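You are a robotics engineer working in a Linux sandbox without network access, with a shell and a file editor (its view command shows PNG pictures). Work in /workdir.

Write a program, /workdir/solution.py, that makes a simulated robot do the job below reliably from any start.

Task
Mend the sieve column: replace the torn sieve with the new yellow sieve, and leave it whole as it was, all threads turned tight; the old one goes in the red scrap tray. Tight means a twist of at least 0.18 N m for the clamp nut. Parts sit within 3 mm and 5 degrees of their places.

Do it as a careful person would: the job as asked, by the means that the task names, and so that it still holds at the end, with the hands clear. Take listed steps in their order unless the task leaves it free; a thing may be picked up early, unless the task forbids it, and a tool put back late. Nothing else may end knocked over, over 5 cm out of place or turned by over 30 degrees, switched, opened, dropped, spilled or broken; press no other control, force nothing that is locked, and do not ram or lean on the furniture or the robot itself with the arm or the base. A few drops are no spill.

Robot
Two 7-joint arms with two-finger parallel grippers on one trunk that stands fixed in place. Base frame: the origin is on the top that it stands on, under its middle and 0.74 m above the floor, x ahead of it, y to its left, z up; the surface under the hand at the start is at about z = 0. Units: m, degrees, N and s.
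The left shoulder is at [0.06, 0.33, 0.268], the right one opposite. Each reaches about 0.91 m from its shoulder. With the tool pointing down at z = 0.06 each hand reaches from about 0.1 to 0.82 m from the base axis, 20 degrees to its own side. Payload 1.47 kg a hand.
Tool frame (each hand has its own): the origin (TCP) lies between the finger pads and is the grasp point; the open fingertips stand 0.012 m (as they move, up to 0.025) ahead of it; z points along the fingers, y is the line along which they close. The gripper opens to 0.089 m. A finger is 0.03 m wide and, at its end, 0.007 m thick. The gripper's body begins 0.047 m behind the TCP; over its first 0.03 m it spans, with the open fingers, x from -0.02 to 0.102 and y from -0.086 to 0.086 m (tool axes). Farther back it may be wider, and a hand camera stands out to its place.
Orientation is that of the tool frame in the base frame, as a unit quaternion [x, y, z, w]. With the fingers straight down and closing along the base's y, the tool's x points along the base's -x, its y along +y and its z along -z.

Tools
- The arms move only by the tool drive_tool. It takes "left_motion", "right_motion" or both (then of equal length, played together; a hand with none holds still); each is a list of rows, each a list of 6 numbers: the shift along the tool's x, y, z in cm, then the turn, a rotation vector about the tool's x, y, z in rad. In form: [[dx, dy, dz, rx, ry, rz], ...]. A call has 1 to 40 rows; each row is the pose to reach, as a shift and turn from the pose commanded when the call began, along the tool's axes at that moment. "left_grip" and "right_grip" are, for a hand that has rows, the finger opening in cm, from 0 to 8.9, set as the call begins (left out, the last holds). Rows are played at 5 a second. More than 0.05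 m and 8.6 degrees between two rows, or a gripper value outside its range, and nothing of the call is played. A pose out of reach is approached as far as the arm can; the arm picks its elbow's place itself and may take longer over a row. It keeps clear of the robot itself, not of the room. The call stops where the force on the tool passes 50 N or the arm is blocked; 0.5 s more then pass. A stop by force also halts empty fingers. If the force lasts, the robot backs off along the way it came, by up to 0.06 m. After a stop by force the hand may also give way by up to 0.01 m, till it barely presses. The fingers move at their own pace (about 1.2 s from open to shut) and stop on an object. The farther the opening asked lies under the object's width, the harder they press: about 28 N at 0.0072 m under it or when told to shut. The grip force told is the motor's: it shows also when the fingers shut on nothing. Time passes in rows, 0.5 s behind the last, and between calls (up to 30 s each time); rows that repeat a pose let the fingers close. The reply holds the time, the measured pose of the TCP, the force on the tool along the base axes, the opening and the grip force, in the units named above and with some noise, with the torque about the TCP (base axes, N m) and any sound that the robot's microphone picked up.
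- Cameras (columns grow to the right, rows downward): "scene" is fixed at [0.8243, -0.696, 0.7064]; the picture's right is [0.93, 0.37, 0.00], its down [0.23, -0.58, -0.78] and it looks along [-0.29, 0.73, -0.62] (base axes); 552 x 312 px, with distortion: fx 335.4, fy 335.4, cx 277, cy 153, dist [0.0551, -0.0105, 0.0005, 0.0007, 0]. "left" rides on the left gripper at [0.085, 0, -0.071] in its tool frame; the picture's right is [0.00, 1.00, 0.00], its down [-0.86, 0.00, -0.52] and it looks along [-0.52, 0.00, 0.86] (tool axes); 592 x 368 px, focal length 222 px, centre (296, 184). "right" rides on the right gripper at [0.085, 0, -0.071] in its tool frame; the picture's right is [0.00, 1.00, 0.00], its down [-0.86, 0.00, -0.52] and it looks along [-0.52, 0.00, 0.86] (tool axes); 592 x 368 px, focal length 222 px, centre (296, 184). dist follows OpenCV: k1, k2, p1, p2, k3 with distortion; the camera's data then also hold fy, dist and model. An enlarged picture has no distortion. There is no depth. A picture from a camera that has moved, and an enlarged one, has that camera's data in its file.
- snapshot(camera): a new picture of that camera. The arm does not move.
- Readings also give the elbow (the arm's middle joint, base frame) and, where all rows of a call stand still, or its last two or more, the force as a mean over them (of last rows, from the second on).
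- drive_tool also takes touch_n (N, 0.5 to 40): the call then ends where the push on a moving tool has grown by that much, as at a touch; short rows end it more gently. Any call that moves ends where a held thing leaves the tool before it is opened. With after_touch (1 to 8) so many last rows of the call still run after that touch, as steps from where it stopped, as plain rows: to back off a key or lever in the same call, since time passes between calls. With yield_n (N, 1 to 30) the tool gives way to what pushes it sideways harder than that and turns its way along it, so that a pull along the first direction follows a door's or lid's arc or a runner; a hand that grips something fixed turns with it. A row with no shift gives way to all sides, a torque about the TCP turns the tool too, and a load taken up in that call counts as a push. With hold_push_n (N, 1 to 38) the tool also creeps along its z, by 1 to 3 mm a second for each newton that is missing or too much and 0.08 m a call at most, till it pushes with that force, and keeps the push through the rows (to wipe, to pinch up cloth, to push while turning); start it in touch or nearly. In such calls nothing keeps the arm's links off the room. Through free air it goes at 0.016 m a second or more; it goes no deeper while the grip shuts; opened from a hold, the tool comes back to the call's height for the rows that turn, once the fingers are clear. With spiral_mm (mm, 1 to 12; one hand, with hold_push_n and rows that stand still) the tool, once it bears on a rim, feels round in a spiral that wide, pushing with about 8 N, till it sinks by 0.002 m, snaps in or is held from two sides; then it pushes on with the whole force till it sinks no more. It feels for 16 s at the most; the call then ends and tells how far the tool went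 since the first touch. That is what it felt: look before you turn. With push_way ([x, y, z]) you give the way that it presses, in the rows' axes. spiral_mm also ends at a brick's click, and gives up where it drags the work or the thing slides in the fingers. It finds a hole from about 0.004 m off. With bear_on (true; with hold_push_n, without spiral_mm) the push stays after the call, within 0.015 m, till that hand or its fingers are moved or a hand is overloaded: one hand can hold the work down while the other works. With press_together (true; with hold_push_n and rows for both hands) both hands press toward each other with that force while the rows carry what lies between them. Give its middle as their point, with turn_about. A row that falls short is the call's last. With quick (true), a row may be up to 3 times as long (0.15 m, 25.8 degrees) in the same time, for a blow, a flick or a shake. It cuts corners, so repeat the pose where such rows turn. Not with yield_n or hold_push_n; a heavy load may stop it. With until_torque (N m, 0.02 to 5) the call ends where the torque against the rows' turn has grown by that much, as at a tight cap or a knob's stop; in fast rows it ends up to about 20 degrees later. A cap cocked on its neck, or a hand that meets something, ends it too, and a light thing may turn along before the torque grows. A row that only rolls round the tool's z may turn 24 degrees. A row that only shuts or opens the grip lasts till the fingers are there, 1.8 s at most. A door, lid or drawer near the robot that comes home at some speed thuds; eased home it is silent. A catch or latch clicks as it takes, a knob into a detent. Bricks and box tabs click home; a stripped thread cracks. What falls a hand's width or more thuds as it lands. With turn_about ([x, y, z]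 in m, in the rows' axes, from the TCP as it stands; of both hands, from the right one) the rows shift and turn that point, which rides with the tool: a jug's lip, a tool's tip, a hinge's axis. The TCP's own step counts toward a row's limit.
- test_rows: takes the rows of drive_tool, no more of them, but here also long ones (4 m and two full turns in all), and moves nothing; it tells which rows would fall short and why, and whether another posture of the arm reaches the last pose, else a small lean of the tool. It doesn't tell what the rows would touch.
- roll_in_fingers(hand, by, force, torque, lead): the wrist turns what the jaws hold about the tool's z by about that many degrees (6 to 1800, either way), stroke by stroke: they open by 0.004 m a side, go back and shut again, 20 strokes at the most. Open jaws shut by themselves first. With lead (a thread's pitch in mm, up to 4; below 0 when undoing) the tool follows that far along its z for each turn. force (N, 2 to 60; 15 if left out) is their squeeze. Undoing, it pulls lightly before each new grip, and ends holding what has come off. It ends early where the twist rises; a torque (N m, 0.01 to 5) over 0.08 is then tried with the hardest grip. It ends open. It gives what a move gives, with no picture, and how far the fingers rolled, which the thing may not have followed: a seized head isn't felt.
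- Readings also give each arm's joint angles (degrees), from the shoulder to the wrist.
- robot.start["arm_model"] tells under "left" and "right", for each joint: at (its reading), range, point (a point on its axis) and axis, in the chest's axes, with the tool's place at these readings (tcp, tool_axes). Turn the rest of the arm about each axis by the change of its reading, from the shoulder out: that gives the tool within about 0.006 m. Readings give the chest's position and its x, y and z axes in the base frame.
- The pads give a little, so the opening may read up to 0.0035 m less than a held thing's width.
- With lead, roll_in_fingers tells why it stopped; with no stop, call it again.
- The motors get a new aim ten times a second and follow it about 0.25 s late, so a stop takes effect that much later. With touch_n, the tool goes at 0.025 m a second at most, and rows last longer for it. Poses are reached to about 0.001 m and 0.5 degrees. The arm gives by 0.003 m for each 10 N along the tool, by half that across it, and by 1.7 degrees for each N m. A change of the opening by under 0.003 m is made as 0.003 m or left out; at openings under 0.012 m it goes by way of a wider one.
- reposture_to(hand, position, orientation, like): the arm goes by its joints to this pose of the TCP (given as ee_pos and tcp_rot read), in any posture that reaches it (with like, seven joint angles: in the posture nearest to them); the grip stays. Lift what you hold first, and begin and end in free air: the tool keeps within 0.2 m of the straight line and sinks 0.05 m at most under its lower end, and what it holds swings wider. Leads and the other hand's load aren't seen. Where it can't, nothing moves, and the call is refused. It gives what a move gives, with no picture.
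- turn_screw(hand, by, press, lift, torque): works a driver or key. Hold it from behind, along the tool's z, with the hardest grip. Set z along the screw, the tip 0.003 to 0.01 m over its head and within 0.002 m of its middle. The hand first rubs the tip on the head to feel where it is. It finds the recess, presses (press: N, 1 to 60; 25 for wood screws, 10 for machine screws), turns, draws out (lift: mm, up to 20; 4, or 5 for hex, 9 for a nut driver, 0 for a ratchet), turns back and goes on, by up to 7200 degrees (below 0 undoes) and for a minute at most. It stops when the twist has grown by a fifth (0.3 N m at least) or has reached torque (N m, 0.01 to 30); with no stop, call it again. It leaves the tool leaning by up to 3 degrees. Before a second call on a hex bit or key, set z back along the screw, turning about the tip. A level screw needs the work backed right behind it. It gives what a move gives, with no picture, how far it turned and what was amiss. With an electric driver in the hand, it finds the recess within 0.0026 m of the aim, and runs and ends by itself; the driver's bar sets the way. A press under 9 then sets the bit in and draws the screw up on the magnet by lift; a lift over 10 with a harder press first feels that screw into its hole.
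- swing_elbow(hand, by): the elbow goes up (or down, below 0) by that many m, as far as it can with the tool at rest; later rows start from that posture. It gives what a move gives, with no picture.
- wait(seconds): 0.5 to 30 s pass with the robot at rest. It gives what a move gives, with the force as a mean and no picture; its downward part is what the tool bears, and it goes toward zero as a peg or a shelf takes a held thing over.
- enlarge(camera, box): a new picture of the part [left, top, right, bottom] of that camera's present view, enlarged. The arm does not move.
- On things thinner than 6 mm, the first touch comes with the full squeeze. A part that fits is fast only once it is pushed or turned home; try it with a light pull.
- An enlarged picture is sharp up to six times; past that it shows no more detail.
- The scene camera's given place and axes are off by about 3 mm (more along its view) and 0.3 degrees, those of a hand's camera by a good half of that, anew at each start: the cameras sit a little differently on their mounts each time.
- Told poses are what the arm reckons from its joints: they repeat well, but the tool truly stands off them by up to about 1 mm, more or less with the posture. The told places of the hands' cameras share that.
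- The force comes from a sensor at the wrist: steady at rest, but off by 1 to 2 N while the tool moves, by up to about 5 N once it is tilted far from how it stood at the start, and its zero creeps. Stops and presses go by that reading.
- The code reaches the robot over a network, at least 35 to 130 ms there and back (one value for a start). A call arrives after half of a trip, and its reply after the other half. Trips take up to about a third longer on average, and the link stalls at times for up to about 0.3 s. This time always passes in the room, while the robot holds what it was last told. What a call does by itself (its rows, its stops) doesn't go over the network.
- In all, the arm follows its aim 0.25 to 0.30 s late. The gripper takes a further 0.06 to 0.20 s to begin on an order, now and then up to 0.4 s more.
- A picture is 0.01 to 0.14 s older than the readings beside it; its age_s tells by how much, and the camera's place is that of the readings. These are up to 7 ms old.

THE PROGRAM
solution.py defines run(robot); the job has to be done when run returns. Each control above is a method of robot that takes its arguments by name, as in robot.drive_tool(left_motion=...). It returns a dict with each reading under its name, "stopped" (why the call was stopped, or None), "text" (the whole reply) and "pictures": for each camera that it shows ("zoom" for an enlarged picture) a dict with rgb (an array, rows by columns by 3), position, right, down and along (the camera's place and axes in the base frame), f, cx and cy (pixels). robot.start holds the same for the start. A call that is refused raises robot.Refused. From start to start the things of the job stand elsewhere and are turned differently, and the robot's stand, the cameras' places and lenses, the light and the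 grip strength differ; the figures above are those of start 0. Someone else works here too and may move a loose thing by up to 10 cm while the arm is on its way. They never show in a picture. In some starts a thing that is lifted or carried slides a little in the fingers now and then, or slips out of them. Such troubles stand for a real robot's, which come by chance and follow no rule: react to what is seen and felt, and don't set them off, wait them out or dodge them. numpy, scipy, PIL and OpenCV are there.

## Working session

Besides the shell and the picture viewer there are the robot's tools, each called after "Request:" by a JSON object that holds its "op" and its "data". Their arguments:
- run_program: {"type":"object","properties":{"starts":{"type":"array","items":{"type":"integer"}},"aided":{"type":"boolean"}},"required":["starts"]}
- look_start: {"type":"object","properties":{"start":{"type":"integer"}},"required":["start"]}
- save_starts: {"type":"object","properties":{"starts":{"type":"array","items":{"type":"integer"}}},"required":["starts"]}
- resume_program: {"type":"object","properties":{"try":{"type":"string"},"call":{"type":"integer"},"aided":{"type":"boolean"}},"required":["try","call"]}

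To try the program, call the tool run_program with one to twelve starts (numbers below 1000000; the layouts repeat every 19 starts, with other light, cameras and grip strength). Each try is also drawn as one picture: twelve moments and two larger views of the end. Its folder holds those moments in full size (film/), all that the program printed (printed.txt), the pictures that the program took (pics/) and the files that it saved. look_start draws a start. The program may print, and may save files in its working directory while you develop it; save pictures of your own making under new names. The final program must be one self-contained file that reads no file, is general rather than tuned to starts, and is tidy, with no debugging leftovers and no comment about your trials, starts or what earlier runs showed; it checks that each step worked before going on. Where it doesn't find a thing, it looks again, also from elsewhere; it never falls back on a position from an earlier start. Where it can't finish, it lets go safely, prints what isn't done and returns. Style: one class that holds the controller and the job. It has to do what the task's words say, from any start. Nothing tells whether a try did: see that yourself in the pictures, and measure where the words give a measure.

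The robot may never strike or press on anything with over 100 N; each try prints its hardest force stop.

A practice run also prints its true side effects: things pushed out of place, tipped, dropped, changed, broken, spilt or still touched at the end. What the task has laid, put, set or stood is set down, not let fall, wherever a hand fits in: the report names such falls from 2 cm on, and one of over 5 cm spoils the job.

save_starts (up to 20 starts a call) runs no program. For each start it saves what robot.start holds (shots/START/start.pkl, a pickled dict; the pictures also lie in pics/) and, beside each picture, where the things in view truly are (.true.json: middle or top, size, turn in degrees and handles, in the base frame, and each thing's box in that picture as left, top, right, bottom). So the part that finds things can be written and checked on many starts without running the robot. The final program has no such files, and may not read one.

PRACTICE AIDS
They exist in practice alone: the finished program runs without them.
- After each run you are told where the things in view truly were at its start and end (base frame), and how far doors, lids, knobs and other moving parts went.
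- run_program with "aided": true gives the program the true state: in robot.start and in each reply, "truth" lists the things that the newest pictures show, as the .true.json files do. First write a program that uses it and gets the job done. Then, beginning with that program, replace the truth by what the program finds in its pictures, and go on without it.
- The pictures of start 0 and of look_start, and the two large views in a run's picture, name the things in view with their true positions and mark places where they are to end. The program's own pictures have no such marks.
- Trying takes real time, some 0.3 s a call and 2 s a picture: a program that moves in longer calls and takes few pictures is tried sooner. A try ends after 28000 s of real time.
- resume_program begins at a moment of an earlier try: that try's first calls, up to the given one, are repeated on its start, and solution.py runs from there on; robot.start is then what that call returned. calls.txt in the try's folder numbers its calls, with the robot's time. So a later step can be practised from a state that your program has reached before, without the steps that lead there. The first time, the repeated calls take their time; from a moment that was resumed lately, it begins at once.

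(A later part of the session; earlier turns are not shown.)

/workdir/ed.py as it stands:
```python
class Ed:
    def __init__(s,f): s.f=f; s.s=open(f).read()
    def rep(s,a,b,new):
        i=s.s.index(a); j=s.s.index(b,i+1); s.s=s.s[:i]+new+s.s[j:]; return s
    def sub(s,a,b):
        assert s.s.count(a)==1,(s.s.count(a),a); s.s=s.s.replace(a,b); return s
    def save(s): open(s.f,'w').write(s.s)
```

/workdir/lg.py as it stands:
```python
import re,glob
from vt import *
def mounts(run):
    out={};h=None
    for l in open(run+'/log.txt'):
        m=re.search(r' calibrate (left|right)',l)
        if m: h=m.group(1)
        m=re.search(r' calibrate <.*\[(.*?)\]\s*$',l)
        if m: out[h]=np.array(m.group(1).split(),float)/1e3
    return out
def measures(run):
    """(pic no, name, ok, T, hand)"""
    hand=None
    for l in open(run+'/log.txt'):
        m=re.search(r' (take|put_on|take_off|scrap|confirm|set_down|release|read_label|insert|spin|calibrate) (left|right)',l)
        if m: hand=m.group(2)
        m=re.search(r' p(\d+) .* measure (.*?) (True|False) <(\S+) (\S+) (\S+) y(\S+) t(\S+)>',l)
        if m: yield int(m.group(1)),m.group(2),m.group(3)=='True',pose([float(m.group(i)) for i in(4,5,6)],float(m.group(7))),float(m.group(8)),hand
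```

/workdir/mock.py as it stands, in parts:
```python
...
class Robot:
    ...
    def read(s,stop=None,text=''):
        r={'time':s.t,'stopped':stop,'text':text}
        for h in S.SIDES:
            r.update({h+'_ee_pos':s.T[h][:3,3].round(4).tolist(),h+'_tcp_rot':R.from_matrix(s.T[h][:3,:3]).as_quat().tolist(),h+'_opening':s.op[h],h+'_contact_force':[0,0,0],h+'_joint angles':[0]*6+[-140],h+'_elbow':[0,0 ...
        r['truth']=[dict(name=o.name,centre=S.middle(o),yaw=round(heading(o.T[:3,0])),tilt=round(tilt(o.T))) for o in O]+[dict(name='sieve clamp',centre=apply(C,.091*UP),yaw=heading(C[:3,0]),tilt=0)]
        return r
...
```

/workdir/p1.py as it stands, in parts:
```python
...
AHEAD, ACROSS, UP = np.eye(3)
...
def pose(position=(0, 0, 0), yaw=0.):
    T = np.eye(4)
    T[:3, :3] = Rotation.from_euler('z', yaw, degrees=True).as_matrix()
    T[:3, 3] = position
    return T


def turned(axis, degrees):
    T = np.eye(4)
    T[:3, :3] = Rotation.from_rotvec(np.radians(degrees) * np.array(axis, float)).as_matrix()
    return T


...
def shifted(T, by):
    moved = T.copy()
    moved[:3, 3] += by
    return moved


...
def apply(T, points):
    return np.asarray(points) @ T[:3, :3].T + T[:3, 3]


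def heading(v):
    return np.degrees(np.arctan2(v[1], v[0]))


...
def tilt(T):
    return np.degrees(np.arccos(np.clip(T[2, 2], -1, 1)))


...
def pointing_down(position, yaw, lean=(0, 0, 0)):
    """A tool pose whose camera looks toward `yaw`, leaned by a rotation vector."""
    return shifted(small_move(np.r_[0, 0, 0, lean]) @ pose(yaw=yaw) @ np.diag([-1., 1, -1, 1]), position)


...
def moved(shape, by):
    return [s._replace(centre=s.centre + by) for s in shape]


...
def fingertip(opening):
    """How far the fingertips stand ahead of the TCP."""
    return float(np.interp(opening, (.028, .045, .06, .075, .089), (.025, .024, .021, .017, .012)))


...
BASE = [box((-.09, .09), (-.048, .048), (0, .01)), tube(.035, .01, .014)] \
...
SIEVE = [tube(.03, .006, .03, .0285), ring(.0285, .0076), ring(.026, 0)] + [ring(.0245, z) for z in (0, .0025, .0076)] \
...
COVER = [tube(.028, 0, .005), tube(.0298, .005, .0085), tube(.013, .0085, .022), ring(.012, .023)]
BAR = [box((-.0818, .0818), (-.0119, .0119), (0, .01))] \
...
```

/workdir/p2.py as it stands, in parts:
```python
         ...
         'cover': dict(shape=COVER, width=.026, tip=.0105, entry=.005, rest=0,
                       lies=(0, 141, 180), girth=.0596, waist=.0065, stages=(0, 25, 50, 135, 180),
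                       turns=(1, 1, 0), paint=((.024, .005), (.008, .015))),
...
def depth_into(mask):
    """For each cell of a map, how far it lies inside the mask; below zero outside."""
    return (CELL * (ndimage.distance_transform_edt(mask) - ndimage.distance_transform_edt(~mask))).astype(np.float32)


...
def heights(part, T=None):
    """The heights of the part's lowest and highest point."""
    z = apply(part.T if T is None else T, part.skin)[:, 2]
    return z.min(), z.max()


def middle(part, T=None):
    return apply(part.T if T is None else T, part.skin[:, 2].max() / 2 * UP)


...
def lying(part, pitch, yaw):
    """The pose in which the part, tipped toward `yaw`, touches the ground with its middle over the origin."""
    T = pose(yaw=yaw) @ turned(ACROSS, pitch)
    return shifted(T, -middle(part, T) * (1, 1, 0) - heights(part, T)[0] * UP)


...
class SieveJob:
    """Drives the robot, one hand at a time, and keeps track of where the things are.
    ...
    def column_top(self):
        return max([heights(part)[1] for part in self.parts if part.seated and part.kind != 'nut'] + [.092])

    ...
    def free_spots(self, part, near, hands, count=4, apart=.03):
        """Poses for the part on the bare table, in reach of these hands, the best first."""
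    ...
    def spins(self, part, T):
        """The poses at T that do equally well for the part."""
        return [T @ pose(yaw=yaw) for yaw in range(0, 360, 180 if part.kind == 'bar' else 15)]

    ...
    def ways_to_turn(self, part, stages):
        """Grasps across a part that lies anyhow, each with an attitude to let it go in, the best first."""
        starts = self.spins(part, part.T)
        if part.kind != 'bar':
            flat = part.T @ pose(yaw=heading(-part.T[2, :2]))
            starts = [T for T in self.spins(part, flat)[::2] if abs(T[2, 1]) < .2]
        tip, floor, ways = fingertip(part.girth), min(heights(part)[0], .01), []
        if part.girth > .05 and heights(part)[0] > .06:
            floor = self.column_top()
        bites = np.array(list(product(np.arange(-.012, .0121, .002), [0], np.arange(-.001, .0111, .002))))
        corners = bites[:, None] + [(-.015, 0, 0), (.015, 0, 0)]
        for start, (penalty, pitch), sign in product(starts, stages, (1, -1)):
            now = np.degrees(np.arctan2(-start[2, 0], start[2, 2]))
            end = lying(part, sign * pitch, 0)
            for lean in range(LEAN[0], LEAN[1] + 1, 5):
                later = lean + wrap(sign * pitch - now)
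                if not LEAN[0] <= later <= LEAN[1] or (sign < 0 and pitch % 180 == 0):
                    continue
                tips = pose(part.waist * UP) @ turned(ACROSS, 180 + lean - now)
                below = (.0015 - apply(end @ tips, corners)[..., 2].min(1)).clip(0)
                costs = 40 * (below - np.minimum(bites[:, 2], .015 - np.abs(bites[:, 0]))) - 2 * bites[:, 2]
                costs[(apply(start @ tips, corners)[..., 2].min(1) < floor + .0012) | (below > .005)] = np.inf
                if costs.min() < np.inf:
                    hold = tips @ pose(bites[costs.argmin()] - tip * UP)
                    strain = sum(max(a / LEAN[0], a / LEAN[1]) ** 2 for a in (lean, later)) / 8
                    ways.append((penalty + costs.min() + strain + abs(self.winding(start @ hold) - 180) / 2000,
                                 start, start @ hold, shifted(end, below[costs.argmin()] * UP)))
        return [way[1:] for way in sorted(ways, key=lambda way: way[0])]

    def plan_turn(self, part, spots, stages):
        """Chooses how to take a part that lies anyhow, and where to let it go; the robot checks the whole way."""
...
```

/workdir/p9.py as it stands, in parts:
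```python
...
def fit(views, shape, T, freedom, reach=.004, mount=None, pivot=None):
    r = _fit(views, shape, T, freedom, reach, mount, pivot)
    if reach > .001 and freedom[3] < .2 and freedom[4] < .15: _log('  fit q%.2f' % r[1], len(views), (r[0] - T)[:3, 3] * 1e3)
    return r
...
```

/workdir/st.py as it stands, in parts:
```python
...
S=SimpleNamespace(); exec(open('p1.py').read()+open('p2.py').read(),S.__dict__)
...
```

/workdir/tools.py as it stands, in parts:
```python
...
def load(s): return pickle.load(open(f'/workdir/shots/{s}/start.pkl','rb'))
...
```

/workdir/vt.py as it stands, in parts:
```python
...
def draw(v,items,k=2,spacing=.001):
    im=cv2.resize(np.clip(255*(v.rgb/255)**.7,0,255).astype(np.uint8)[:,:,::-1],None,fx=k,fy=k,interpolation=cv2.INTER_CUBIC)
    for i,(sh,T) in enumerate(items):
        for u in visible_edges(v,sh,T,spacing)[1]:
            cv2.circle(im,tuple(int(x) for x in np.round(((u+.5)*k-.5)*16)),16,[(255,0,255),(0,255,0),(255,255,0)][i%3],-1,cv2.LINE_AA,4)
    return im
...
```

```bash
cd /workdir; cat > br.py <<'E'
from st import *
run='runs/023_start20'; M=mounts(run)['left']; C=pose((.535,.0975,0),137.7)
full=sum([moved(SIEVE,(0,0,z)) for z in(.086,.11)],BASE)+moved(COVER,(0,0,.135))
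T0=pose((.5398,.0192,.0185),165.5)
ims=[]
for ns in((662,663,664),(668,669,670),(677,678,679)):
    vs=[lv(run,n,.042,M) for n in ns]
    for v in vs: v.blockers=v.blockers+[(full,C)]
    for roll in(0,-15,15):
      for fr in (0,.05,.2):
        T1=T0@turned(AHEAD,roll)
        T,q,_=fit(vs,BAR,T1,[.01,.01,.004,fr,.05,.05],.006,pivot=T1)
        print(ns[0],roll,fr,'q%.2f'%q,apply(T,.005*UP),'tilt %.1f roll %.1f pitch %.1f'%(tilt(T),np.degrees(np.arcsin(T[2,1])),np.degrees(np.arcsin(T[2,0]))))
    ims.append(np.hstack([draw(v,[(BAR,T)],1) for v in vs[1:]]))
cv2.imwrite('v/a.png',np.vstack(ims))
E
python br.py
```

```text
662 0 0 q0.63 [0.5399 0.0188 0.0249] tilt 2.9 roll -0.0 pitch -2.9
662 0 0.05 q0.70 [0.54   0.0193 0.0254] tilt 6.6 roll -6.2 pitch -2.1
662 0 0.2 q0.72 [0.5401 0.0193 0.0251] tilt 6.7 roll -6.4 pitch -2.2
662 -15 0 q0.63 [0.5402 0.0197 0.0239] tilt 15.3 roll -15.0 pitch -2.8
662 -15 0.05 q0.69 [0.5402 0.0195 0.024 ] tilt 12.0 roll -11.7 pitch -2.7
662 -15 0.2 q0.69 [0.5402 0.0195 0.0236] tilt 12.0 roll -11.6 pitch -2.9
662 15 0 q0.40 [0.5402 0.0194 0.0196] tilt 15.4 roll 14.9 pitch 3.5
662 15 0.05 q0.71 [0.5401 0.0194 0.0242] tilt 6.3 roll -5.7 pitch -2.7
662 15 0.2 q0.71 [0.54   0.0193 0.0254] tilt 6.7 roll -6.4 pitch -2.1
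668 0 0 q0.61 [0.5398 0.0188 0.0255] tilt 2.4 roll -0.0 pitch -2.4
668 0 0.05 q0.70 [0.5399 0.0194 0.0251] tilt 6.5 roll -6.2 pitch -1.9
668 0 0.2 q0.70 [0.5399 0.0194 0.0251] tilt 6.6 roll -6.3 pitch -1.9
668 -15 0 q0.65 [0.5402 0.0199 0.0232] tilt 15.3 roll -15.0 pitch -3.0
668 -15 0.05 q0.68 [0.5401 0.0197 0.023 ] tilt 12.1 roll -11.8 pitch -2.9
668 -15 0.2 q0.69 [0.54   0.0197 0.0229] tilt 12.0 roll -11.6 pitch -3.1
668 15 0 q0.40 [0.5402 0.0196 0.0187] tilt 15.6 roll 14.9 pitch 4.5
668 15 0.05 q0.71 [0.54   0.0195 0.0234] tilt 6.4 roll -5.8 pitch -2.8
668 15 0.2 q0.70 [0.5399 0.0194 0.0251] tilt 6.6 roll -6.3 pitch -1.9
677 0 0 q0.63 [0.5399 0.019  0.0238] tilt 3.1 roll -0.0 pitch -3.1
677 0 0.05 q0.71 [0.5401 0.0196 0.0233] tilt 6.9 roll -6.2 pitch -2.8
677 0 0.2 q0.72 [0.5401 0.0195 0.0235] tilt 7.0 roll -6.4 pitch -2.8
677 -15 0 q0.63 [0.5402 0.0199 0.0233] tilt 15.3 roll -15.0 pitch -2.8
677 -15 0.05 q0.68 [0.5401 0.0197 0.0233] tilt 12.2 roll -11.8 pitch -2.8
677 -15 0.2 q0.68 [0.5401 0.0197 0.0233] tilt 12.0 roll -11.6 pitch -2.8
677 15 0 q0.40 [0.5401 0.0196 0.019 ] tilt 15.3 roll 14.9 pitch 3.4
677 15 0.05 q0.70 [0.5401 0.0195 0.0234] tilt 6.5 roll -5.8 pitch -2.7
677 15 0.2 q0.71 [0.5401 0.0195 0.0234] tilt 7.0 roll -6.4 pitch -2.8
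```

```bash
cd /workdir; python - <<'E'
from ed import Ed
e=Ed('p2.py')
e.sub('''        starts = self.spins(part, part.T)
        if part.kind != 'bar':
            flat = part.T @ pose(yaw=heading(-part.T[2, :2]))
            starts = [T for T in self.spins(part, flat)[::2] if abs(T[2, 1]) < .2]
''','''        starts, offsets = self.spins(part, part.T), (0, -.03, .03, -.06, .06)
        if part.kind != 'bar':
            flat = part.T @ pose(yaw=heading(-part.T[2, :2]))
            starts, offsets = [T for T in self.spins(part, flat)[::2] if abs(T[2, 1]) < .2], (0,)
''')
e.sub("for start, (penalty, pitch), sign in product(starts, stages, (1, -1)):","for start, (penalty, pitch), sign, offset in product(starts, stages, (1, -1), offsets):")
e.sub("tips = pose(part.waist * UP) @ turned","tips = pose((offset, 0, part.waist)) @ turned")
e.sub("for a in (lean, later)) / 8\n","for a in (lean, later)) / 8 + 3 * abs(offset)\n")
e.save()
E
cat > bt.py <<'E'
from st import *
import time
def mkjob(run,C,lay):
    st=tools.load(lay); job=S.SieveJob(SimpleNamespace(start=st,Refused=Exception,test_rows=lambda **k:{'text':'every row is in reach'}))
    m=cv2.imread(run+'/map_dev.png')[::-1,::-1]; job.table,job.ground=m[...,0]>0,m[...,1]>0
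    job.tall_distance=S.depth_into(m[...,2]==0); job.edge_distance=S.depth_into(np.logical_or.accumulate(job.ground[::-1])[::-1])
    job.clamp.T=C; job.clamp.lost=False
    for p in job.stack: p.T,p.lost,p.seated=C@p.seat,False,True
    return job
if __name__=='__main__':
    job=mkjob('runs/023_start20',pose((.535,.0975,0),137.7),1); b=job.bar; b.seated=False; b.T=pose((.5398,.0192,.0145),165.5)
    job.aim=pointing_down((.5,0,.27),200)
    t=time.time(); r=job.plan_turn(b,job.free_spots(b,S.middle(b),['left'],12,.05),[(2,0)]); print(time.time()-t, r and [(T[:3,3],tilt(T)) for T in r])
    # cover upside down on the column
    job=mkjob('runs/023_start44',pose((.5556,-.0674,0),140.5),6); job.bar.lost=True; job.bar.seated=False; c=job.cover; c.seated=False; job.aim=pointing_down((.55,-.06,.27),200)
    for tl in (180,172):
        c.T=shifted(S.lying(c,tl,30),(.548,-.066,.1255))
        now=tl; r=job.plan_turn(c,job.free_spots(c,S.middle(c),['left'],12,.05),[(p/150+(p>55)+2*(p>now-10),p) for p in c.stages if p<now+20]); print(S.heights(c), r and [(T[:3,3],tilt(T)) for T in r], r and apply(r[0],[(0,0,fingertip(.0596))]))
E
python bt.py
```

```text
1.0736312866210938 [(array([0.4832, 0.0338, 0.0445]), np.float64(155.00000000000006)), (array([ 0.592 , -0.088 ,  0.0005]), np.float64(8.537736462515939e-07))]
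(np.float64(0.1255), np.float64(0.1485)) [(array([ 0.5411, -0.062 ,  0.1658]), np.float64(169.99999999999997)), (array([0.544 , 0.1361, 0.027 ]), np.float64(135.0))] [[ 0.5379 -0.0602  0.1451]]
(np.float64(0.12550914885770778), np.float64(0.15384054924704657)) [(array([ 0.5389, -0.0645,  0.1652]), np.float64(167.85777794702875)), (array([0.5841, 0.085 , 0.027 ]), np.float64(135.0))] [[ 0.5369 -0.0605  0.1446]]
```

```bash
cd /workdir; python - <<'E'
from ed import Ed
e=Ed('p2.py')
e.sub('''        if part.girth > .05 and heights(part)[0] > .06:
            floor = self.column_top()
''','''        rim = self.column_top() if part.girth > .05 and heights(part)[0] > .06 else 0
''')
e.sub('''                costs[(apply(start @ tips, corners)[..., 2].min(1) < floor + .0012) | (below > .005)] = np.inf
''','''                costs[(apply(start @ tips, corners)[..., 2].min(1) < floor + .0012) | (below > .005)
                      | (apply(start @ tips, bites)[:, 2] < rim + .0012)] = np.inf
''')
e.sub('''        """Grasps across a part that lies anyhow, each with an attitude to let it go in, the best first."""
''','''        """Grasps across a part that lies anyhow, each with an attitude to let it go in, the best first.

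        The fingertips stay off the ground, and above the rim of a sieve that the part lies on.
        """
''')
e.save()
E
python bt.py; cat p1.py p2.py > solution.py; python -m pyflakes solution.py 2>&1 | head; awk 'length>130' solution.py | wc -l; wc -l solution.py; grep -nE '#|print' solution.py | grep -v -- '-----' | head -30
```

```text
1.0434234142303467 [(array([0.4832, 0.0338, 0.0445]), np.float64(155.00000000000006)), (array([ 0.592 , -0.088 ,  0.0005]), np.float64(8.537736462515939e-07))]
(np.float64(0.1255), np.float64(0.1485)) [(array([ 0.5455, -0.0645,  0.1579]), np.float64(140.0)), (array([0.587 , 0.0879, 0.0271]), np.float64(135.0))] [[ 0.5572 -0.0713  0.1418]]
(np.float64(0.12550914885770778), np.float64(0.15384054924704657)) [(array([ 0.5451, -0.067 ,  0.1578]), np.float64(139.50476515148287)), (array([0.587 , 0.0879, 0.0271]), np.float64(135.0))] [[ 0.5578 -0.0721  0.1418]]
python3.13: No module named pyflakes
0
1693 solution.py
13:FINEST = .0009                             # the last search width of an edge fit
14:MOUNT_ERROR = [.002] * 3 + [.004] * 3      # how far a hand camera may sit off its told pose
216:ROD = .066          # half the distance between the rods
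500:WINDING = (30, 330)     # the tool's yaw against the arm's bearing, as far as the wrist turns
501:LEAN = (-35, 60)        # how far the tool may lean near the table, with its camera down or up
502:PITCH = .00125          # of the rods' thread
503:THREAD = .0084          # how far a nut rises till it is free
504:TORQUE = .45            # the twist that the nuts are tightened with
505:ASKEW = 30              # the tilt up to which a part is taken as if it stood upright
506:LABEL = 29              # half the angle that a sieve's label spans
511:# Upright, a part is gripped `width` wide with the fingertips `tip` above its foot; on its way down it meets the
512:# clamp `entry` above its seat and comes to rest `rest` above it. Fallen, it lies at one of the tilts `lies`, is
513:# gripped `girth` wide at `waist` above its foot, and may be let go at the tilts `stages` on its way back up.
514:# Pictures tell its turn about those of its axes that `turns` marks, and its colour on the circles `paint`.
1684:            print(f'Stopped: {trouble}. Not done: ' + ', '.join(f'{verb} the {part.name}' for verb, _, part in steps))
1689:            print(f'The hand is not back at rest: {trouble}')
```

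```bash
cd /workdir; python - <<'E'
from ed import Ed
e=Ed('p2.py')
e.sub('''        rim = self.column_top() if part.girth > .05 and heights(part)[0] > .06 else 0
''','''        if part.girth > .05 and heights(part)[0] > .06:
            floor = self.column_top() - .001
''')
e.sub('''(below > .005)
                      | (apply(start @ tips, bites)[:, 2] < rim + .0012)] = np.inf
''','''(below > .005)] = np.inf
''')
e.sub("girth=.0596","girth=.0575")
e.save()
E
python bt.py; cat p1.py p2.py > solution.py; python - <<'E'
import ast,re
src=open('/workdir/solution.py').read(); t=ast.parse(src)
defs=[n.name for n in ast.walk(t) if isinstance(n,ast.FunctionDef)]+[x.id for n in t.body if isinstance(n,ast.Assign) for x in ast.walk(n.targets[0]) if isinstance(x,ast.Name)]
print([d for d in defs if len(re.findall(r'\b'+d+r'\b',src))<2])
E
```

```text
1.0521063804626465 [(array([0.4832, 0.0338, 0.0445]), np.float64(155.00000000000006)), (array([ 0.592 , -0.088 ,  0.0005]), np.float64(8.537736462515939e-07))]
(np.float64(0.1255), np.float64(0.1485)) [(array([ 0.5408, -0.0619,  0.1643]), np.float64(169.99999999999997)), (array([0.544 , 0.1361, 0.027 ]), np.float64(135.0))] [[ 0.5377 -0.06    0.1435]]
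(np.float64(0.12550914885770778), np.float64(0.15384054924704657)) [(array([ 0.5373, -0.0633,  0.1628]), np.float64(171.46772113698853)), (array([0.544 , 0.1361, 0.027 ]), np.float64(135.0))] [[ 0.5369 -0.0601  0.142 ]]
['__init__']
```

```bash
cd /workdir; cp p1.py p1_v6.py; cp p2.py p2_v6.py; cp solution.py final_v6.py
```

```text
(no output)
```

Request:
{"op": "run_program", "data": {"starts": [56,57,58,59,60,61,62,63,64,65,66,67], "aided": false}}

```text
start 56: the program ran to its end; ended at 972 s after 588 calls; force stops 0; side effects: none; picture: runs/024_start56/film.png
truly, at the start (base frame, m): sieve clamp middle [0.502, -0.038, 0.091], turned 43.0 degrees; white fines pan middle [0.502, -0.038, 0.029], turned 43.0 degrees; blue sieve middle [0.502, -0.038, 0.053], turned 43.0 degrees; green sieve middle [0.502, -0.038, 0.077], turned 43.0 degrees; yellow sieve middle [0.481, 0.267, 0.021], turned 96.0 degrees; red sieve middle [0.502, -0.038, 0.125], turned 43.0 degrees; sieve cover middle [0.502, -0.038, 0.146], turned 43.0 degrees; clamp bar middle [0.502, -0.038, 0.164], turned 43.0 degrees; clamp nut middle [0.454, -0.083, 0.179], turned 43.0 degrees; clamp nut middle [0.55, 0.007, 0.179], turned 43.0 degrees; torn sieve middle [0.502, -0.038, 0.101], turned 43.0 degrees; red scrap tray top [0.458, -0.315, 0.004], turned 74.0 degrees; leaflet middle [0.198, -0.042, 0.133], turned 90.0 degrees; sieve board middle [0.439, 0.298, 0.007], turned 96.0 degrees; red scrap tray middle [0.458, -0.315, 0.015], turned 74.0 degrees; drying pan middle [0.26, -0.365, 0.012], turned -79.0 degrees
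truly, at the end (base frame, m): sieve clamp middle [0.505, -0.04, 0.091], turned 41.0 degrees; white fines pan middle [0.505, -0.04, 0.029], turned 41.0 degrees; blue sieve middle [0.505, -0.04, 0.053], turned 41.0 degrees; green sieve middle [0.505, -0.04, 0.077], turned 41.0 degrees; yellow sieve middle [0.505, -0.04, 0.101], turned 40.0 degrees; red sieve middle [0.504, -0.04, 0.125], turned 42.0 degrees; sieve cover middle [0.504, -0.04, 0.146], turned 41.0 degrees; clamp bar middle [0.505, -0.039, 0.164], turned 41.0 degrees; clamp nut middle [0.455, -0.083, 0.179], turned 135.0 degrees; clamp nut middle [0.555, 0.004, 0.179], turned 146.0 degrees; torn sieve middle [0.461, -0.312, 0.019], turned 14.0 degrees; red scrap tray top [0.458, -0.315, 0.004], turned 74.0 degrees; drying pan middle [0.26, -0.365, 0.012], turned -79.0 degrees; red scrap tray middle [0.458, -0.315, 0.015], turned 74.0 degrees; sieve board middle [0.439, 0.298, 0.007], turned 96.0 degrees; support block middle [0.119, -0.525, 0.015], turned 178.0 degrees

start 57: the program ran to its end; ended at 379 s after 206 calls; force stops 0; side effects: sieves red is still touched; picture: runs/024_start57/film.png
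truly, at the start (base frame, m): sieve clamp middle [0.599, -0.101, 0.091], turned 65.0 degrees; white fines pan middle [0.599, -0.101, 0.029], turned 65.0 degrees; blue sieve middle [0.599, -0.101, 0.053], turned 65.0 degrees; green sieve middle [0.599, -0.101, 0.077], turned 65.0 degrees; yellow sieve middle [0.55, 0.29, 0.021], turned 85.0 degrees; red sieve middle [0.599, -0.101, 0.125], turned 65.0 degrees; sieve cover middle [0.599, -0.101, 0.146], turned 65.0 degrees; clamp bar middle [0.599, -0.101, 0.164], turned 65.0 degrees; clamp nut middle [0.571, -0.161, 0.179], turned 65.0 degrees; clamp nut middle [0.626, -0.041, 0.179], turned 65.0 degrees; torn sieve middle [0.599, -0.101, 0.101], turned 65.0 degrees; red scrap tray top [0.547, -0.3, 0.004], turned 95.0 degrees; red scrap tray middle [0.547, -0.3, 0.015], turned 95.0 degrees; drying pan middle [0.31, -0.315, 0.012], turned -79.0 degrees; leaflet middle [0.23, -0.013, 0.133], turned 95.0 degrees
truly, at the end (base frame, m): sieve clamp middle [0.598, -0.101, 0.091], turned 66.0 degrees; white fines pan middle [0.598, -0.1, 0.029], turned 66.0 degrees; blue sieve middle [0.598, -0.1, 0.053], turned 66.0 degrees; green sieve middle [0.598, -0.1, 0.077], turned 66.0 degrees; yellow sieve middle [0.55, 0.29, 0.021], turned 85.0 degrees; red sieve middle [0.33, -0.421, 0.325], turned 24.0 degrees; sieve cover middle [0.451, -0.171, 0.012], turned 60.0 degrees; clamp bar middle [0.474, 0.033, 0.005], turned 105.0 degrees; clamp nut middle [0.462, -0.099, 0.011], turned -153.0 degrees; clamp nut middle [0.547, 0.045, 0.011], turned -159.0 degrees; torn sieve middle [0.597, -0.101, 0.101], turned 66.0 degrees; drying pan middle [0.31, -0.315, 0.012], turned -79.0 degrees; support block middle [0.169, -0.475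, 0.015], turned 178.0 degrees; sieve board middle [0.515, 0.329, 0.007], turned 85.0 degrees; red scrap tray middle [0.547, -0.3, 0.015], turned 95.0 degrees
Stopped: there is no clear way for the hand. Not done: take off the red sieve, scrap the torn sieve, put on the yellow sieve, put on the red sieve, put on the sieve cover, put on the clamp bar, screw on the clamp nut, screw on the clamp nut, check on the torn sieve

start 58: the program ran to its end; ended at 907 s after 547 calls; force stops 0; side effects: none; picture: runs/024_start58/film.png
truly, at the start (base frame, m): sieve clamp middle [0.535, 0.098, 0.091], turned 138.0 degrees; white fines pan middle [0.535, 0.098, 0.029], turned 138.0 degrees; blue sieve middle [0.535, 0.098, 0.053], turned 138.0 degrees; green sieve middle [0.535, 0.098, 0.077], turned 138.0 degrees; yellow sieve middle [0.508, 0.324, 0.021], turned 90.0 degrees; red sieve middle [0.535, 0.098, 0.125], turned 138.0 degrees; sieve cover middle [0.535, 0.098, 0.146], turned 138.0 degrees; clamp bar middle [0.535, 0.098, 0.164], turned 138.0 degrees; clamp nut middle [0.584, 0.053, 0.179], turned 138.0 degrees; clamp nut middle [0.486, 0.142, 0.179], turned 138.0 degrees; torn sieve middle [0.535, 0.098, 0.101], turned 138.0 degrees; red scrap tray top [0.493, -0.278, 0.004], turned 85.0 degrees; leaflet middle [0.21, 0.023, 0.133], turned 97.0 degrees; drying pan middle [0.26, -0.265, 0.012], turned -79.0 degrees; sieve board middle [0.47, 0.36, 0.007], turned 90.0 degrees; red scrap tray middle [0.493, -0.278, 0.015], turned 85.0 degrees
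truly, at the end (base frame, m): sieve clamp middle [0.535, 0.098, 0.091], turned 138.0 degrees; white fines pan middle [0.535, 0.098, 0.029], turned 138.0 degrees; blue sieve middle [0.535, 0.098, 0.053], turned 138.0 degrees; green sieve middle [0.535, 0.098, 0.077], turned 138.0 degrees; yellow sieve middle [0.535, 0.098, 0.101], turned 138.0 degrees; red sieve middle [0.535, 0.098, 0.125], turned 138.0 degrees; sieve cover middle [0.535, 0.098, 0.146], turned 138.0 degrees; clamp bar middle [0.536, 0.098, 0.164], turned 138.0 degrees; clamp nut middle [0.584, 0.053, 0.179], turned -31.0 degrees; clamp nut middle [0.486, 0.142, 0.179], turned -109.0 degrees; torn sieve middle [0.493, -0.277, 0.019], turned 94.0 degrees; red scrap tray top [0.493, -0.278, 0.004], turned 85.0 degrees; sieve board middle [0.47, 0.36, 0.007], turned 90.0 degrees; drying pan middle [0.26, -0.265, 0.012], turned -79.0 degrees; support block middle [0.119, -0.425, 0.015], turned 178.0 degrees; red scrap tray middle [0.493, -0.278, 0.015], turned 85.0 degrees

start 59: the program ran to its end; ended at 898 s after 539 calls; force stops 0; side effects: none; picture: runs/024_start59/film.png
truly, at the start (base frame, m): sieve clamp middle [0.511, -0.116, 0.091], turned 35.0 degrees; white fines pan middle [0.511, -0.116, 0.029], turned 35.0 degrees; blue sieve middle [0.511, -0.116, 0.053], turned 35.0 degrees; green sieve middle [0.511, -0.116, 0.077], turned 35.0 degrees; yellow sieve middle [0.476, 0.295, 0.021], turned 91.0 degrees; red sieve middle [0.511, -0.116, 0.125], turned 35.0 degrees; sieve cover middle [0.511, -0.116, 0.146], turned 35.0 degrees; clamp bar middle [0.511, -0.116, 0.164], turned 35.0 degrees; clamp nut middle [0.458, -0.154, 0.179], turned 35.0 degrees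; clamp nut middle [0.565, -0.078, 0.179], turned 35.0 degrees; torn sieve middle [0.511, -0.116, 0.101], turned 35.0 degrees; red scrap tray top [0.486, -0.31, 0.004], turned 74.0 degrees; leaflet middle [0.187, -0.02, 0.133], turned 94.0 degrees; drying pan middle [0.26, -0.315, 0.012], turned -79.0 degrees; red scrap tray middle [0.486, -0.31, 0.015], turned 74.0 degrees
truly, at the end (base frame, m): sieve clamp middle [0.513, -0.117, 0.091], turned 35.0 degrees; white fines pan middle [0.513, -0.117, 0.029], turned 34.0 degrees; blue sieve middle [0.513, -0.117, 0.053], turned 34.0 degrees; green sieve middle [0.513, -0.117, 0.077], turned 34.0 degrees; yellow sieve middle [0.512, -0.117, 0.101], turned 35.0 degrees; red sieve middle [0.512, -0.117, 0.125], turned 35.0 degrees; sieve cover middle [0.513, -0.117, 0.146], turned 34.0 degrees; clamp bar middle [0.513, -0.116, 0.164], turned 34.0 degrees; clamp nut middle [0.458, -0.154, 0.179], turned 121.0 degrees; clamp nut middle [0.567, -0.079, 0.179], turned 148.0 degrees; torn sieve middle [0.487, -0.305, 0.019], turned 14.0 degrees; red scrap tray top [0.486, -0.31, 0.004], turned 74.0 degrees; drying pan middle [0.26, -0.315, 0.012], turned -79.0 degrees; sieve board middle [0.437, 0.33, 0.007], turned 91.0 degrees; red scrap tray middle [0.486, -0.31, 0.015], turned 74.0 degrees; support block middle [0.119, -0.475, 0.015], turned 178.0 degrees

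start 60: the program ran to its end; ended at 921 s after 553 calls; force stops 0; side effects: none; picture: runs/024_start60/film.png
truly, at the start (base frame, m): sieve clamp middle [0.488, 0.15, 0.091], turned 148.0 degrees; white fines pan middle [0.488, 0.15, 0.029], turned 148.0 degrees; blue sieve middle [0.488, 0.15, 0.053], turned 148.0 degrees; green sieve middle [0.488, 0.15, 0.077], turned 148.0 degrees; yellow sieve middle [0.485, 0.357, 0.021], turned 88.0 degrees; red sieve middle [0.488, 0.15, 0.125], turned 148.0 degrees; sieve cover middle [0.488, 0.15, 0.146], turned 148.0 degrees; clamp bar middle [0.488, 0.15, 0.164], turned 148.0 degrees; clamp nut middle [0.544, 0.114, 0.179], turned 148.0 degrees; clamp nut middle [0.433, 0.185, 0.179], turned 148.0 degrees; torn sieve middle [0.488, 0.15, 0.101], turned 148.0 degrees; red scrap tray top [0.501, -0.218, 0.004], turned 110.0 degrees; drying pan middle [0.26, -0.265, 0.012], turned -79.0 degrees; leaflet middle [0.174, 0.059, 0.133], turned 90.0 degrees; red scrap tray middle [0.501, -0.218, 0.015], turned 110.0 degrees; support block middle [0.12, -0.425, 0.015], turned 178.0 degrees
truly, at the end (base frame, m): sieve clamp middle [0.488, 0.149, 0.091], turned 148.0 degrees; white fines pan middle [0.488, 0.15, 0.029], turned 148.0 degrees; blue sieve middle [0.488, 0.15, 0.053], turned 148.0 degrees; green sieve middle [0.488, 0.15, 0.077], turned 148.0 degrees; yellow sieve middle [0.488, 0.149, 0.101], turned 147.0 degrees; red sieve middle [0.488, 0.149, 0.125], turned 147.0 degrees; sieve cover middle [0.488, 0.149, 0.146], turned 148.0 degrees; clamp bar middle [0.489, 0.149, 0.164], turned 148.0 degrees; clamp nut middle [0.544, 0.114, 0.179], turned -94.0 degrees; clamp nut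 middle [0.432, 0.185, 0.179], turned -152.0 degrees; torn sieve middle [0.5, -0.218, 0.019], turned 110.0 degrees; red scrap tray top [0.501, -0.218, 0.004], turned 110.0 degrees; sieve board middle [0.448, 0.394, 0.007], turned 88.0 degrees; drying pan middle [0.26, -0.265, 0.012], turned -79.0 degrees; support block middle [0.12, -0.425, 0.015], turned 178.0 degrees; red scrap tray middle [0.501, -0.218, 0.015], turned 110.0 degrees

start 61: the program ran to its end; ended at 962 s after 547 calls; force stops 0; side effects: none; picture: runs/024_start61/film.png
truly, at the start (base frame, m): sieve clamp middle [0.517, -0.131, 0.091], turned 107.0 degrees; white fines pan middle [0.517, -0.131, 0.029], turned 107.0 degrees; blue sieve middle [0.517, -0.131, 0.053], turned 107.0 degrees; green sieve middle [0.517, -0.131, 0.077], turned 107.0 degrees; yellow sieve middle [0.559, 0.186, 0.021], turned 81.0 degrees; red sieve middle [0.517, -0.131, 0.125], turned 107.0 degrees; sieve cover middle [0.517, -0.131, 0.146], turned 107.0 degrees; clamp bar middle [0.517, -0.131, 0.164], turned 107.0 degrees; clamp nut middle [0.536, -0.194, 0.179], turned 107.0 degrees; clamp nut middle [0.497, -0.068, 0.179], turned 107.0 degrees; torn sieve middle [0.517, -0.131, 0.101], turned 107.0 degrees; red scrap tray top [0.529, -0.386, 0.004], turned 97.0 degrees; leaflet middle [0.246, -0.129, 0.133], turned 84.0 degrees; sieve board middle [0.528, 0.228, 0.007], turned 81.0 degrees
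truly, at the end (base frame, m): sieve clamp middle [0.516, -0.131, 0.091], turned 108.0 degrees; white fines pan middle [0.516, -0.131, 0.029], turned 108.0 degrees; blue sieve middle [0.516, -0.131, 0.053], turned 108.0 degrees; green sieve middle [0.516, -0.131, 0.077], turned 108.0 degrees; yellow sieve middle [0.516, -0.131, 0.101], turned 108.0 degrees; red sieve middle [0.515, -0.131, 0.125], turned 107.0 degrees; sieve cover middle [0.515, -0.131, 0.146], turned 108.0 degrees; clamp bar middle [0.516, -0.131, 0.164], turned 108.0 degrees; clamp nut middle [0.536, -0.194, 0.179], turned -129.0 degrees; clamp nut middle [0.495, -0.068, 0.179], turned -133.0 degrees; torn sieve middle [0.531, -0.384, 0.019], turned 79.0 degrees; red scrap tray top [0.529, -0.386, 0.004], turned 97.0 degrees; drying pan middle [0.31, -0.415, 0.012], turned -79.0 degrees; red scrap tray middle [0.529, -0.386, 0.015], turned 97.0 degrees; support block middle [0.169, -0.575, 0.015], turned 178.0 degrees; leaflet middle [0.246, -0.129, 0.133], turned 84.0 degrees

start 62: the program ran to its end; ended at 942 s after 561 calls; force stops 0; side effects: none; picture: runs/024_start62/film.png
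truly, at the start (base frame, m): sieve clamp middle [0.56, 0.015, 0.091], turned 132.0 degrees; white fines pan middle [0.56, 0.015, 0.029], turned 132.0 degrees; blue sieve middle [0.56, 0.015, 0.053], turned 132.0 degrees; green sieve middle [0.56, 0.015, 0.077], turned 132.0 degrees; yellow sieve middle [0.549, 0.315, 0.021], turned 93.0 degrees; red sieve middle [0.56, 0.015, 0.125], turned 132.0 degrees; sieve cover middle [0.56, 0.015, 0.146], turned 132.0 degrees; clamp bar middle [0.56, 0.015, 0.164], turned 132.0 degrees; clamp nut middle [0.604, -0.034, 0.179], turned 132.0 degrees; clamp nut middle [0.516, 0.064, 0.179], turned 132.0 degrees; torn sieve middle [0.56, 0.015, 0.101], turned 132.0 degrees; red scrap tray top [0.529, -0.271, 0.004], turned 104.0 degrees; leaflet middle [0.218, -0.017, 0.133], turned 84.0 degrees; drying pan middle [0.31, -0.315, 0.012], turned -79.0 degrees; red scrap tray middle [0.529, -0.271, 0.015], turned 104.0 degrees
truly, at the end (base frame, m): sieve clamp middle [0.561, 0.015, 0.091], turned 132.0 degrees; white fines pan middle [0.561, 0.014, 0.029], turned 132.0 degrees; blue sieve middle [0.561, 0.014, 0.053], turned 132.0 degrees; green sieve middle [0.562, 0.014, 0.077], turned 132.0 degrees; yellow sieve middle [0.562, 0.014, 0.101], turned 132.0 degrees; red sieve middle [0.561, 0.014, 0.125], turned 132.0 degrees; sieve cover middle [0.561, 0.014, 0.146], turned 132.0 degrees; clamp bar middle [0.561, 0.014, 0.164], turned 131.0 degrees; clamp nut middle [0.605, -0.035, 0.179], turned -95.0 degrees; clamp nut middle [0.517, 0.064, 0.179], turned -121.0 degrees; torn sieve middle [0.53, -0.272, 0.019], turned 104.0 degrees; red scrap tray top [0.529, -0.271, 0.004], turned 104.0 degrees; drying pan middle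 [0.31, -0.315, 0.012], turned -79.0 degrees; support block middle [0.169, -0.475, 0.015], turned 178.0 degrees; sieve board middle [0.509, 0.349, 0.007], turned 93.0 degrees; red scrap tray middle [0.529, -0.271, 0.015], turned 104.0 degrees

start 63: the program ran to its end; ended at 966 s after 564 calls; force stops 0; side effects: none; picture: runs/024_start63/film.png
truly, at the start (base frame, m): sieve clamp middle [0.556, -0.067, 0.091], turned 140.0 degrees; white fines pan middle [0.556, -0.067, 0.029], turned 140.0 degrees; blue sieve middle [0.556, -0.067, 0.053], turned 140.0 degrees; green sieve middle [0.556, -0.067, 0.077], turned 140.0 degrees; yellow sieve middle [0.531, 0.298, 0.021], turned 91.0 degrees; red sieve middle [0.556, -0.067, 0.125], turned 140.0 degrees; sieve cover middle [0.556, -0.067, 0.146], turned 140.0 degrees; clamp bar middle [0.556, -0.067, 0.164], turned 140.0 degrees; clamp nut middle [0.606, -0.109, 0.179], turned 140.0 degrees; clamp nut middle [0.505, -0.025, 0.179], turned 140.0 degrees; torn sieve middle [0.556, -0.067, 0.101], turned 140.0 degrees; red scrap tray top [0.525, -0.283, 0.004], turned 58.0 degrees; leaflet middle [0.252, -0.016, 0.133], turned 84.0 degrees
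truly, at the end (base frame, m): sieve clamp middle [0.553, -0.069, 0.091], turned 141.0 degrees; white fines pan middle [0.553, -0.07, 0.029], turned 141.0 degrees; blue sieve middle [0.553, -0.07, 0.053], turned 141.0 degrees; green sieve middle [0.553, -0.07, 0.077], turned 141.0 degrees; yellow sieve middle [0.554, -0.07, 0.101], turned 141.0 degrees; red sieve middle [0.555, -0.071, 0.125], turned 140.0 degrees; sieve cover middle [0.554, -0.07, 0.146], turned 141.0 degrees; clamp bar middle [0.554, -0.07, 0.164], turned 141.0 degrees; clamp nut middle [0.604, -0.111, 0.179], turned -98.0 degrees; clamp nut middle [0.502, -0.028, 0.179], turned -96.0 degrees; torn sieve middle [0.528, -0.285, 0.019], turned 118.0 degrees; red scrap tray top [0.525, -0.283, 0.004], turned 58.0 degrees; drying pan middle [0.31, -0.315, 0.012], turned -79.0 degrees; support block middle [0.169, -0.475, 0.015], turned 178.0 degrees; sieve board middle [0.492, 0.333, 0.007], turned 91.0 degrees; red scrap tray middle [0.525, -0.283, 0.015], turned 58.0 degrees

start 64: the program ran to its end; ended at 939 s after 559 calls; force stops 0; side effects: none; picture: runs/024_start64/film.png
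truly, at the start (base frame, m): sieve clamp middle [0.57, 0.05, 0.091], turned 97.0 degrees; white fines pan middle [0.57, 0.05, 0.029], turned 97.0 degrees; blue sieve middle [0.57, 0.05, 0.053], turned 97.0 degrees; green sieve middle [0.57, 0.05, 0.077], turned 97.0 degrees; yellow sieve middle [0.554, 0.31, 0.021], turned 92.0 degrees; red sieve middle [0.57, 0.05, 0.125], turned 97.0 degrees; sieve cover middle [0.57, 0.05, 0.146], turned 97.0 degrees; clamp bar middle [0.57, 0.05, 0.164], turned 97.0 degrees; clamp nut middle [0.578, -0.016, 0.179], turned 97.0 degrees; clamp nut middle [0.562, 0.115, 0.179], turned 97.0 degrees; torn sieve middle [0.57, 0.05, 0.101], turned 97.0 degrees; red scrap tray top [0.527, -0.322, 0.004], turned 104.0 degrees; leaflet middle [0.239, -0.017, 0.133], turned 88.0 degrees
truly, at the end (base frame, m): sieve clamp middle [0.571, 0.05, 0.091], turned 97.0 degrees; white fines pan middle [0.571, 0.05, 0.029], turned 97.0 degrees; blue sieve middle [0.571, 0.05, 0.053], turned 97.0 degrees; green sieve middle [0.571, 0.05, 0.077], turned 97.0 degrees; yellow sieve middle [0.571, 0.049, 0.101], turned 95.0 degrees; red sieve middle [0.571, 0.05, 0.125], turned 97.0 degrees; sieve cover middle [0.571, 0.05, 0.146], turned 100.0 degrees; clamp bar middle [0.571, 0.05, 0.164], turned 97.0 degrees; clamp nut middle [0.578, -0.015, 0.179], turned 169.0 degrees; clamp nut middle [0.563, 0.116, 0.179], turned -140.0 degrees; torn sieve middle [0.527, -0.321, 0.019], turned 59.0 degrees; red scrap tray top [0.527, -0.322, 0.004], turned 104.0 degrees; drying pan middle [0.31, -0.315, 0.012], turned -79.0 degrees; support block middle [0.169, -0.475, 0.015], turned 178.0 degrees; sieve board middle [0.514, 0.345, 0.007], turned 92.0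 degrees; red scrap tray middle [0.527, -0.322, 0.015], turned 104.0 degrees

start 65: the program ran to its end; ended at 965 s after 560 calls; force stops 0; side effects: none; picture: runs/024_start65/film.png
truly, at the start (base frame, m): sieve clamp middle [0.489, -0.108, 0.091], turned 99.0 degrees; white fines pan middle [0.489, -0.108, 0.029], turned 99.0 degrees; blue sieve middle [0.489, -0.108, 0.053], turned 99.0 degrees; green sieve middle [0.489, -0.108, 0.077], turned 99.0 degrees; yellow sieve middle [0.556, 0.296, 0.021], turned 90.0 degrees; red sieve middle [0.489, -0.108, 0.125], turned 99.0 degrees; sieve cover middle [0.489, -0.108, 0.146], turned 99.0 degrees; clamp bar middle [0.489, -0.108, 0.164], turned 99.0 degrees; clamp nut middle [0.499, -0.173, 0.179], turned 99.0 degrees; clamp nut middle [0.479, -0.043, 0.179], turned 99.0 degrees; torn sieve middle [0.489, -0.108, 0.101], turned 99.0 degrees; red scrap tray top [0.511, -0.309, 0.004], turned 93.0 degrees; leaflet middle [0.246, -0.001, 0.133], turned 94.0 degrees; drying pan middle [0.31, -0.315, 0.012], turned -79.0 degrees
truly, at the end (base frame, m): sieve clamp middle [0.486, -0.108, 0.091], turned 101.0 degrees; white fines pan middle [0.486, -0.108, 0.029], turned 101.0 degrees; blue sieve middle [0.486, -0.108, 0.053], turned 101.0 degrees; green sieve middle [0.486, -0.108, 0.077], turned 101.0 degrees; yellow sieve middle [0.486, -0.107, 0.101], turned 100.0 degrees; red sieve middle [0.486, -0.107, 0.125], turned 100.0 degrees; sieve cover middle [0.486, -0.108, 0.146], turned 100.0 degrees; clamp bar middle [0.485, -0.108, 0.164], turned 101.0 degrees; clamp nut middle [0.498, -0.173, 0.179], turned -144.0 degrees; clamp nut middle [0.473, -0.043, 0.179], turned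 -169.0 degrees; torn sieve middle [0.512, -0.309, 0.019], turned 78.0 degrees; red scrap tray top [0.511, -0.309, 0.004], turned 93.0 degrees; drying pan middle [0.31, -0.315, 0.012], turned -79.0 degrees; support block middle [0.17, -0.475, 0.015], turned 178.0 degrees; red scrap tray middle [0.511, -0.309, 0.015], turned 93.0 degrees; sieve board middle [0.518, 0.332, 0.007], turned 90.0 degrees

start 66: the program ran to its end; ended at 928 s after 566 calls; force stops 0; side effects: none; picture: runs/024_start66/film.png
truly, at the start (base frame, m): sieve clamp middle [0.476, -0.01, 0.091], turned 131.0 degrees; white fines pan middle [0.476, -0.01, 0.029], turned 131.0 degrees; blue sieve middle [0.476, -0.01, 0.053], turned 131.0 degrees; green sieve middle [0.476, -0.01, 0.077], turned 131.0 degrees; yellow sieve middle [0.555, 0.231, 0.021], turned 89.0 degrees; red sieve middle [0.476, -0.01, 0.125], turned 131.0 degrees; sieve cover middle [0.476, -0.01, 0.146], turned 131.0 degrees; clamp bar middle [0.476, -0.01, 0.164], turned 131.0 degrees; clamp nut middle [0.52, -0.06, 0.179], turned 131.0 degrees; clamp nut middle [0.433, 0.04, 0.179], turned 131.0 degrees; torn sieve middle [0.476, -0.01, 0.101], turned 131.0 degrees; red scrap tray top [0.519, -0.372, 0.004], turned 74.0 degrees; leaflet middle [0.228, -0.059, 0.133], turned 89.0 degrees; drying pan middle [0.31, -0.365, 0.012], turned -79.0 degrees; red scrap tray middle [0.519, -0.372, 0.015], turned 74.0 degrees; sieve board middle [0.517, 0.268, 0.007], turned 89.0 degrees
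truly, at the end (base frame, m): sieve clamp middle [0.476, -0.01, 0.091], turned 131.0 degrees; white fines pan middle [0.477, -0.011, 0.029], turned 131.0 degrees; blue sieve middle [0.477, -0.011, 0.053], turned 131.0 degrees; green sieve middle [0.477, -0.011, 0.077], turned 131.0 degrees; yellow sieve middle [0.477, -0.01, 0.101], turned 132.0 degrees; red sieve middle [0.477, -0.01, 0.125], turned 131.0 degrees; sieve cover middle [0.476, -0.01, 0.146], turned 130.0 degrees; clamp bar middle [0.476, -0.01, 0.164], turned 131.0 degrees; clamp nut middle [0.52, -0.06, 0.179], turned -118.0 degrees; clamp nut middle [0.433, 0.039, 0.179], turned -110.0 degrees; torn sieve middle [0.519, -0.371, 0.019], turned 89.0 degrees; red scrap tray top [0.519, -0.372, 0.004], turned 74.0 degrees; drying pan middle [0.31, -0.365, 0.012], turned -79.0 degrees; support block middle [0.169, -0.525, 0.015], turned 178.0 degrees; red scrap tray middle [0.519, -0.372, 0.015], turned 74.0 degrees; sieve board middle [0.517, 0.268, 0.007], turned 89.0 degrees

start 67: the program ran to its end; ended at 893 s after 539 calls; force stops 0; side effects: none; picture: runs/024_start67/film.png
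truly, at the start (base frame, m): sieve clamp middle [0.444, -0.053, 0.091], turned 74.0 degrees; white fines pan middle [0.444, -0.053, 0.029], turned 74.0 degrees; blue sieve middle [0.444, -0.053, 0.053], turned 74.0 degrees; green sieve middle [0.444, -0.053, 0.077], turned 74.0 degrees; yellow sieve middle [0.544, 0.31, 0.021], turned 96.0 degrees; red sieve middle [0.444, -0.053, 0.125], turned 74.0 degrees; sieve cover middle [0.444, -0.053, 0.146], turned 74.0 degrees; clamp bar middle [0.444, -0.053, 0.164], turned 74.0 degrees; clamp nut middle [0.426, -0.116, 0.179], turned 74.0 degrees; clamp nut middle [0.463, 0.011, 0.179], turned 74.0 degrees; torn sieve middle [0.444, -0.053, 0.101], turned 74.0 degrees; red scrap tray top [0.526, -0.284, 0.004], turned 115.0 degrees; leaflet middle [0.22, -0.028, 0.133], turned 85.0 degrees; drying pan middle [0.31, -0.315, 0.012], turned -79.0 degrees; red scrap tray middle [0.526, -0.284, 0.015], turned 115.0 degrees
truly, at the end (base frame, m): sieve clamp middle [0.444, -0.053, 0.091], turned 74.0 degrees; white fines pan middle [0.444, -0.053, 0.029], turned 74.0 degrees; blue sieve middle [0.444, -0.053, 0.053], turned 74.0 degrees; green sieve middle [0.444, -0.053, 0.077], turned 74.0 degrees; yellow sieve middle [0.444, -0.054, 0.101], turned 74.0 degrees; red sieve middle [0.445, -0.054, 0.125], turned 74.0 degrees; sieve cover middle [0.444, -0.053, 0.146], turned 74.0 degrees; clamp bar middle [0.444, -0.053, 0.164], turned 73.0 degrees; clamp nut middle [0.425, -0.116, 0.179], turned -172.0 degrees; clamp nut middle [0.463, 0.01, 0.179], turned -172.0 degrees; torn sieve middle [0.523, -0.28, 0.019], turned 41.0 degrees; red scrap tray top [0.526, -0.284, 0.004], turned 115.0 degrees; drying pan middle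 [0.31, -0.315, 0.012], turned -79.0 degrees; support block middle [0.169, -0.475, 0.015], turned 178.0 degrees; sieve board middle [0.502, 0.342, 0.007], turned 96.0 degrees; red scrap tray middle [0.526, -0.284, 0.015], turned 115.0 degrees
```

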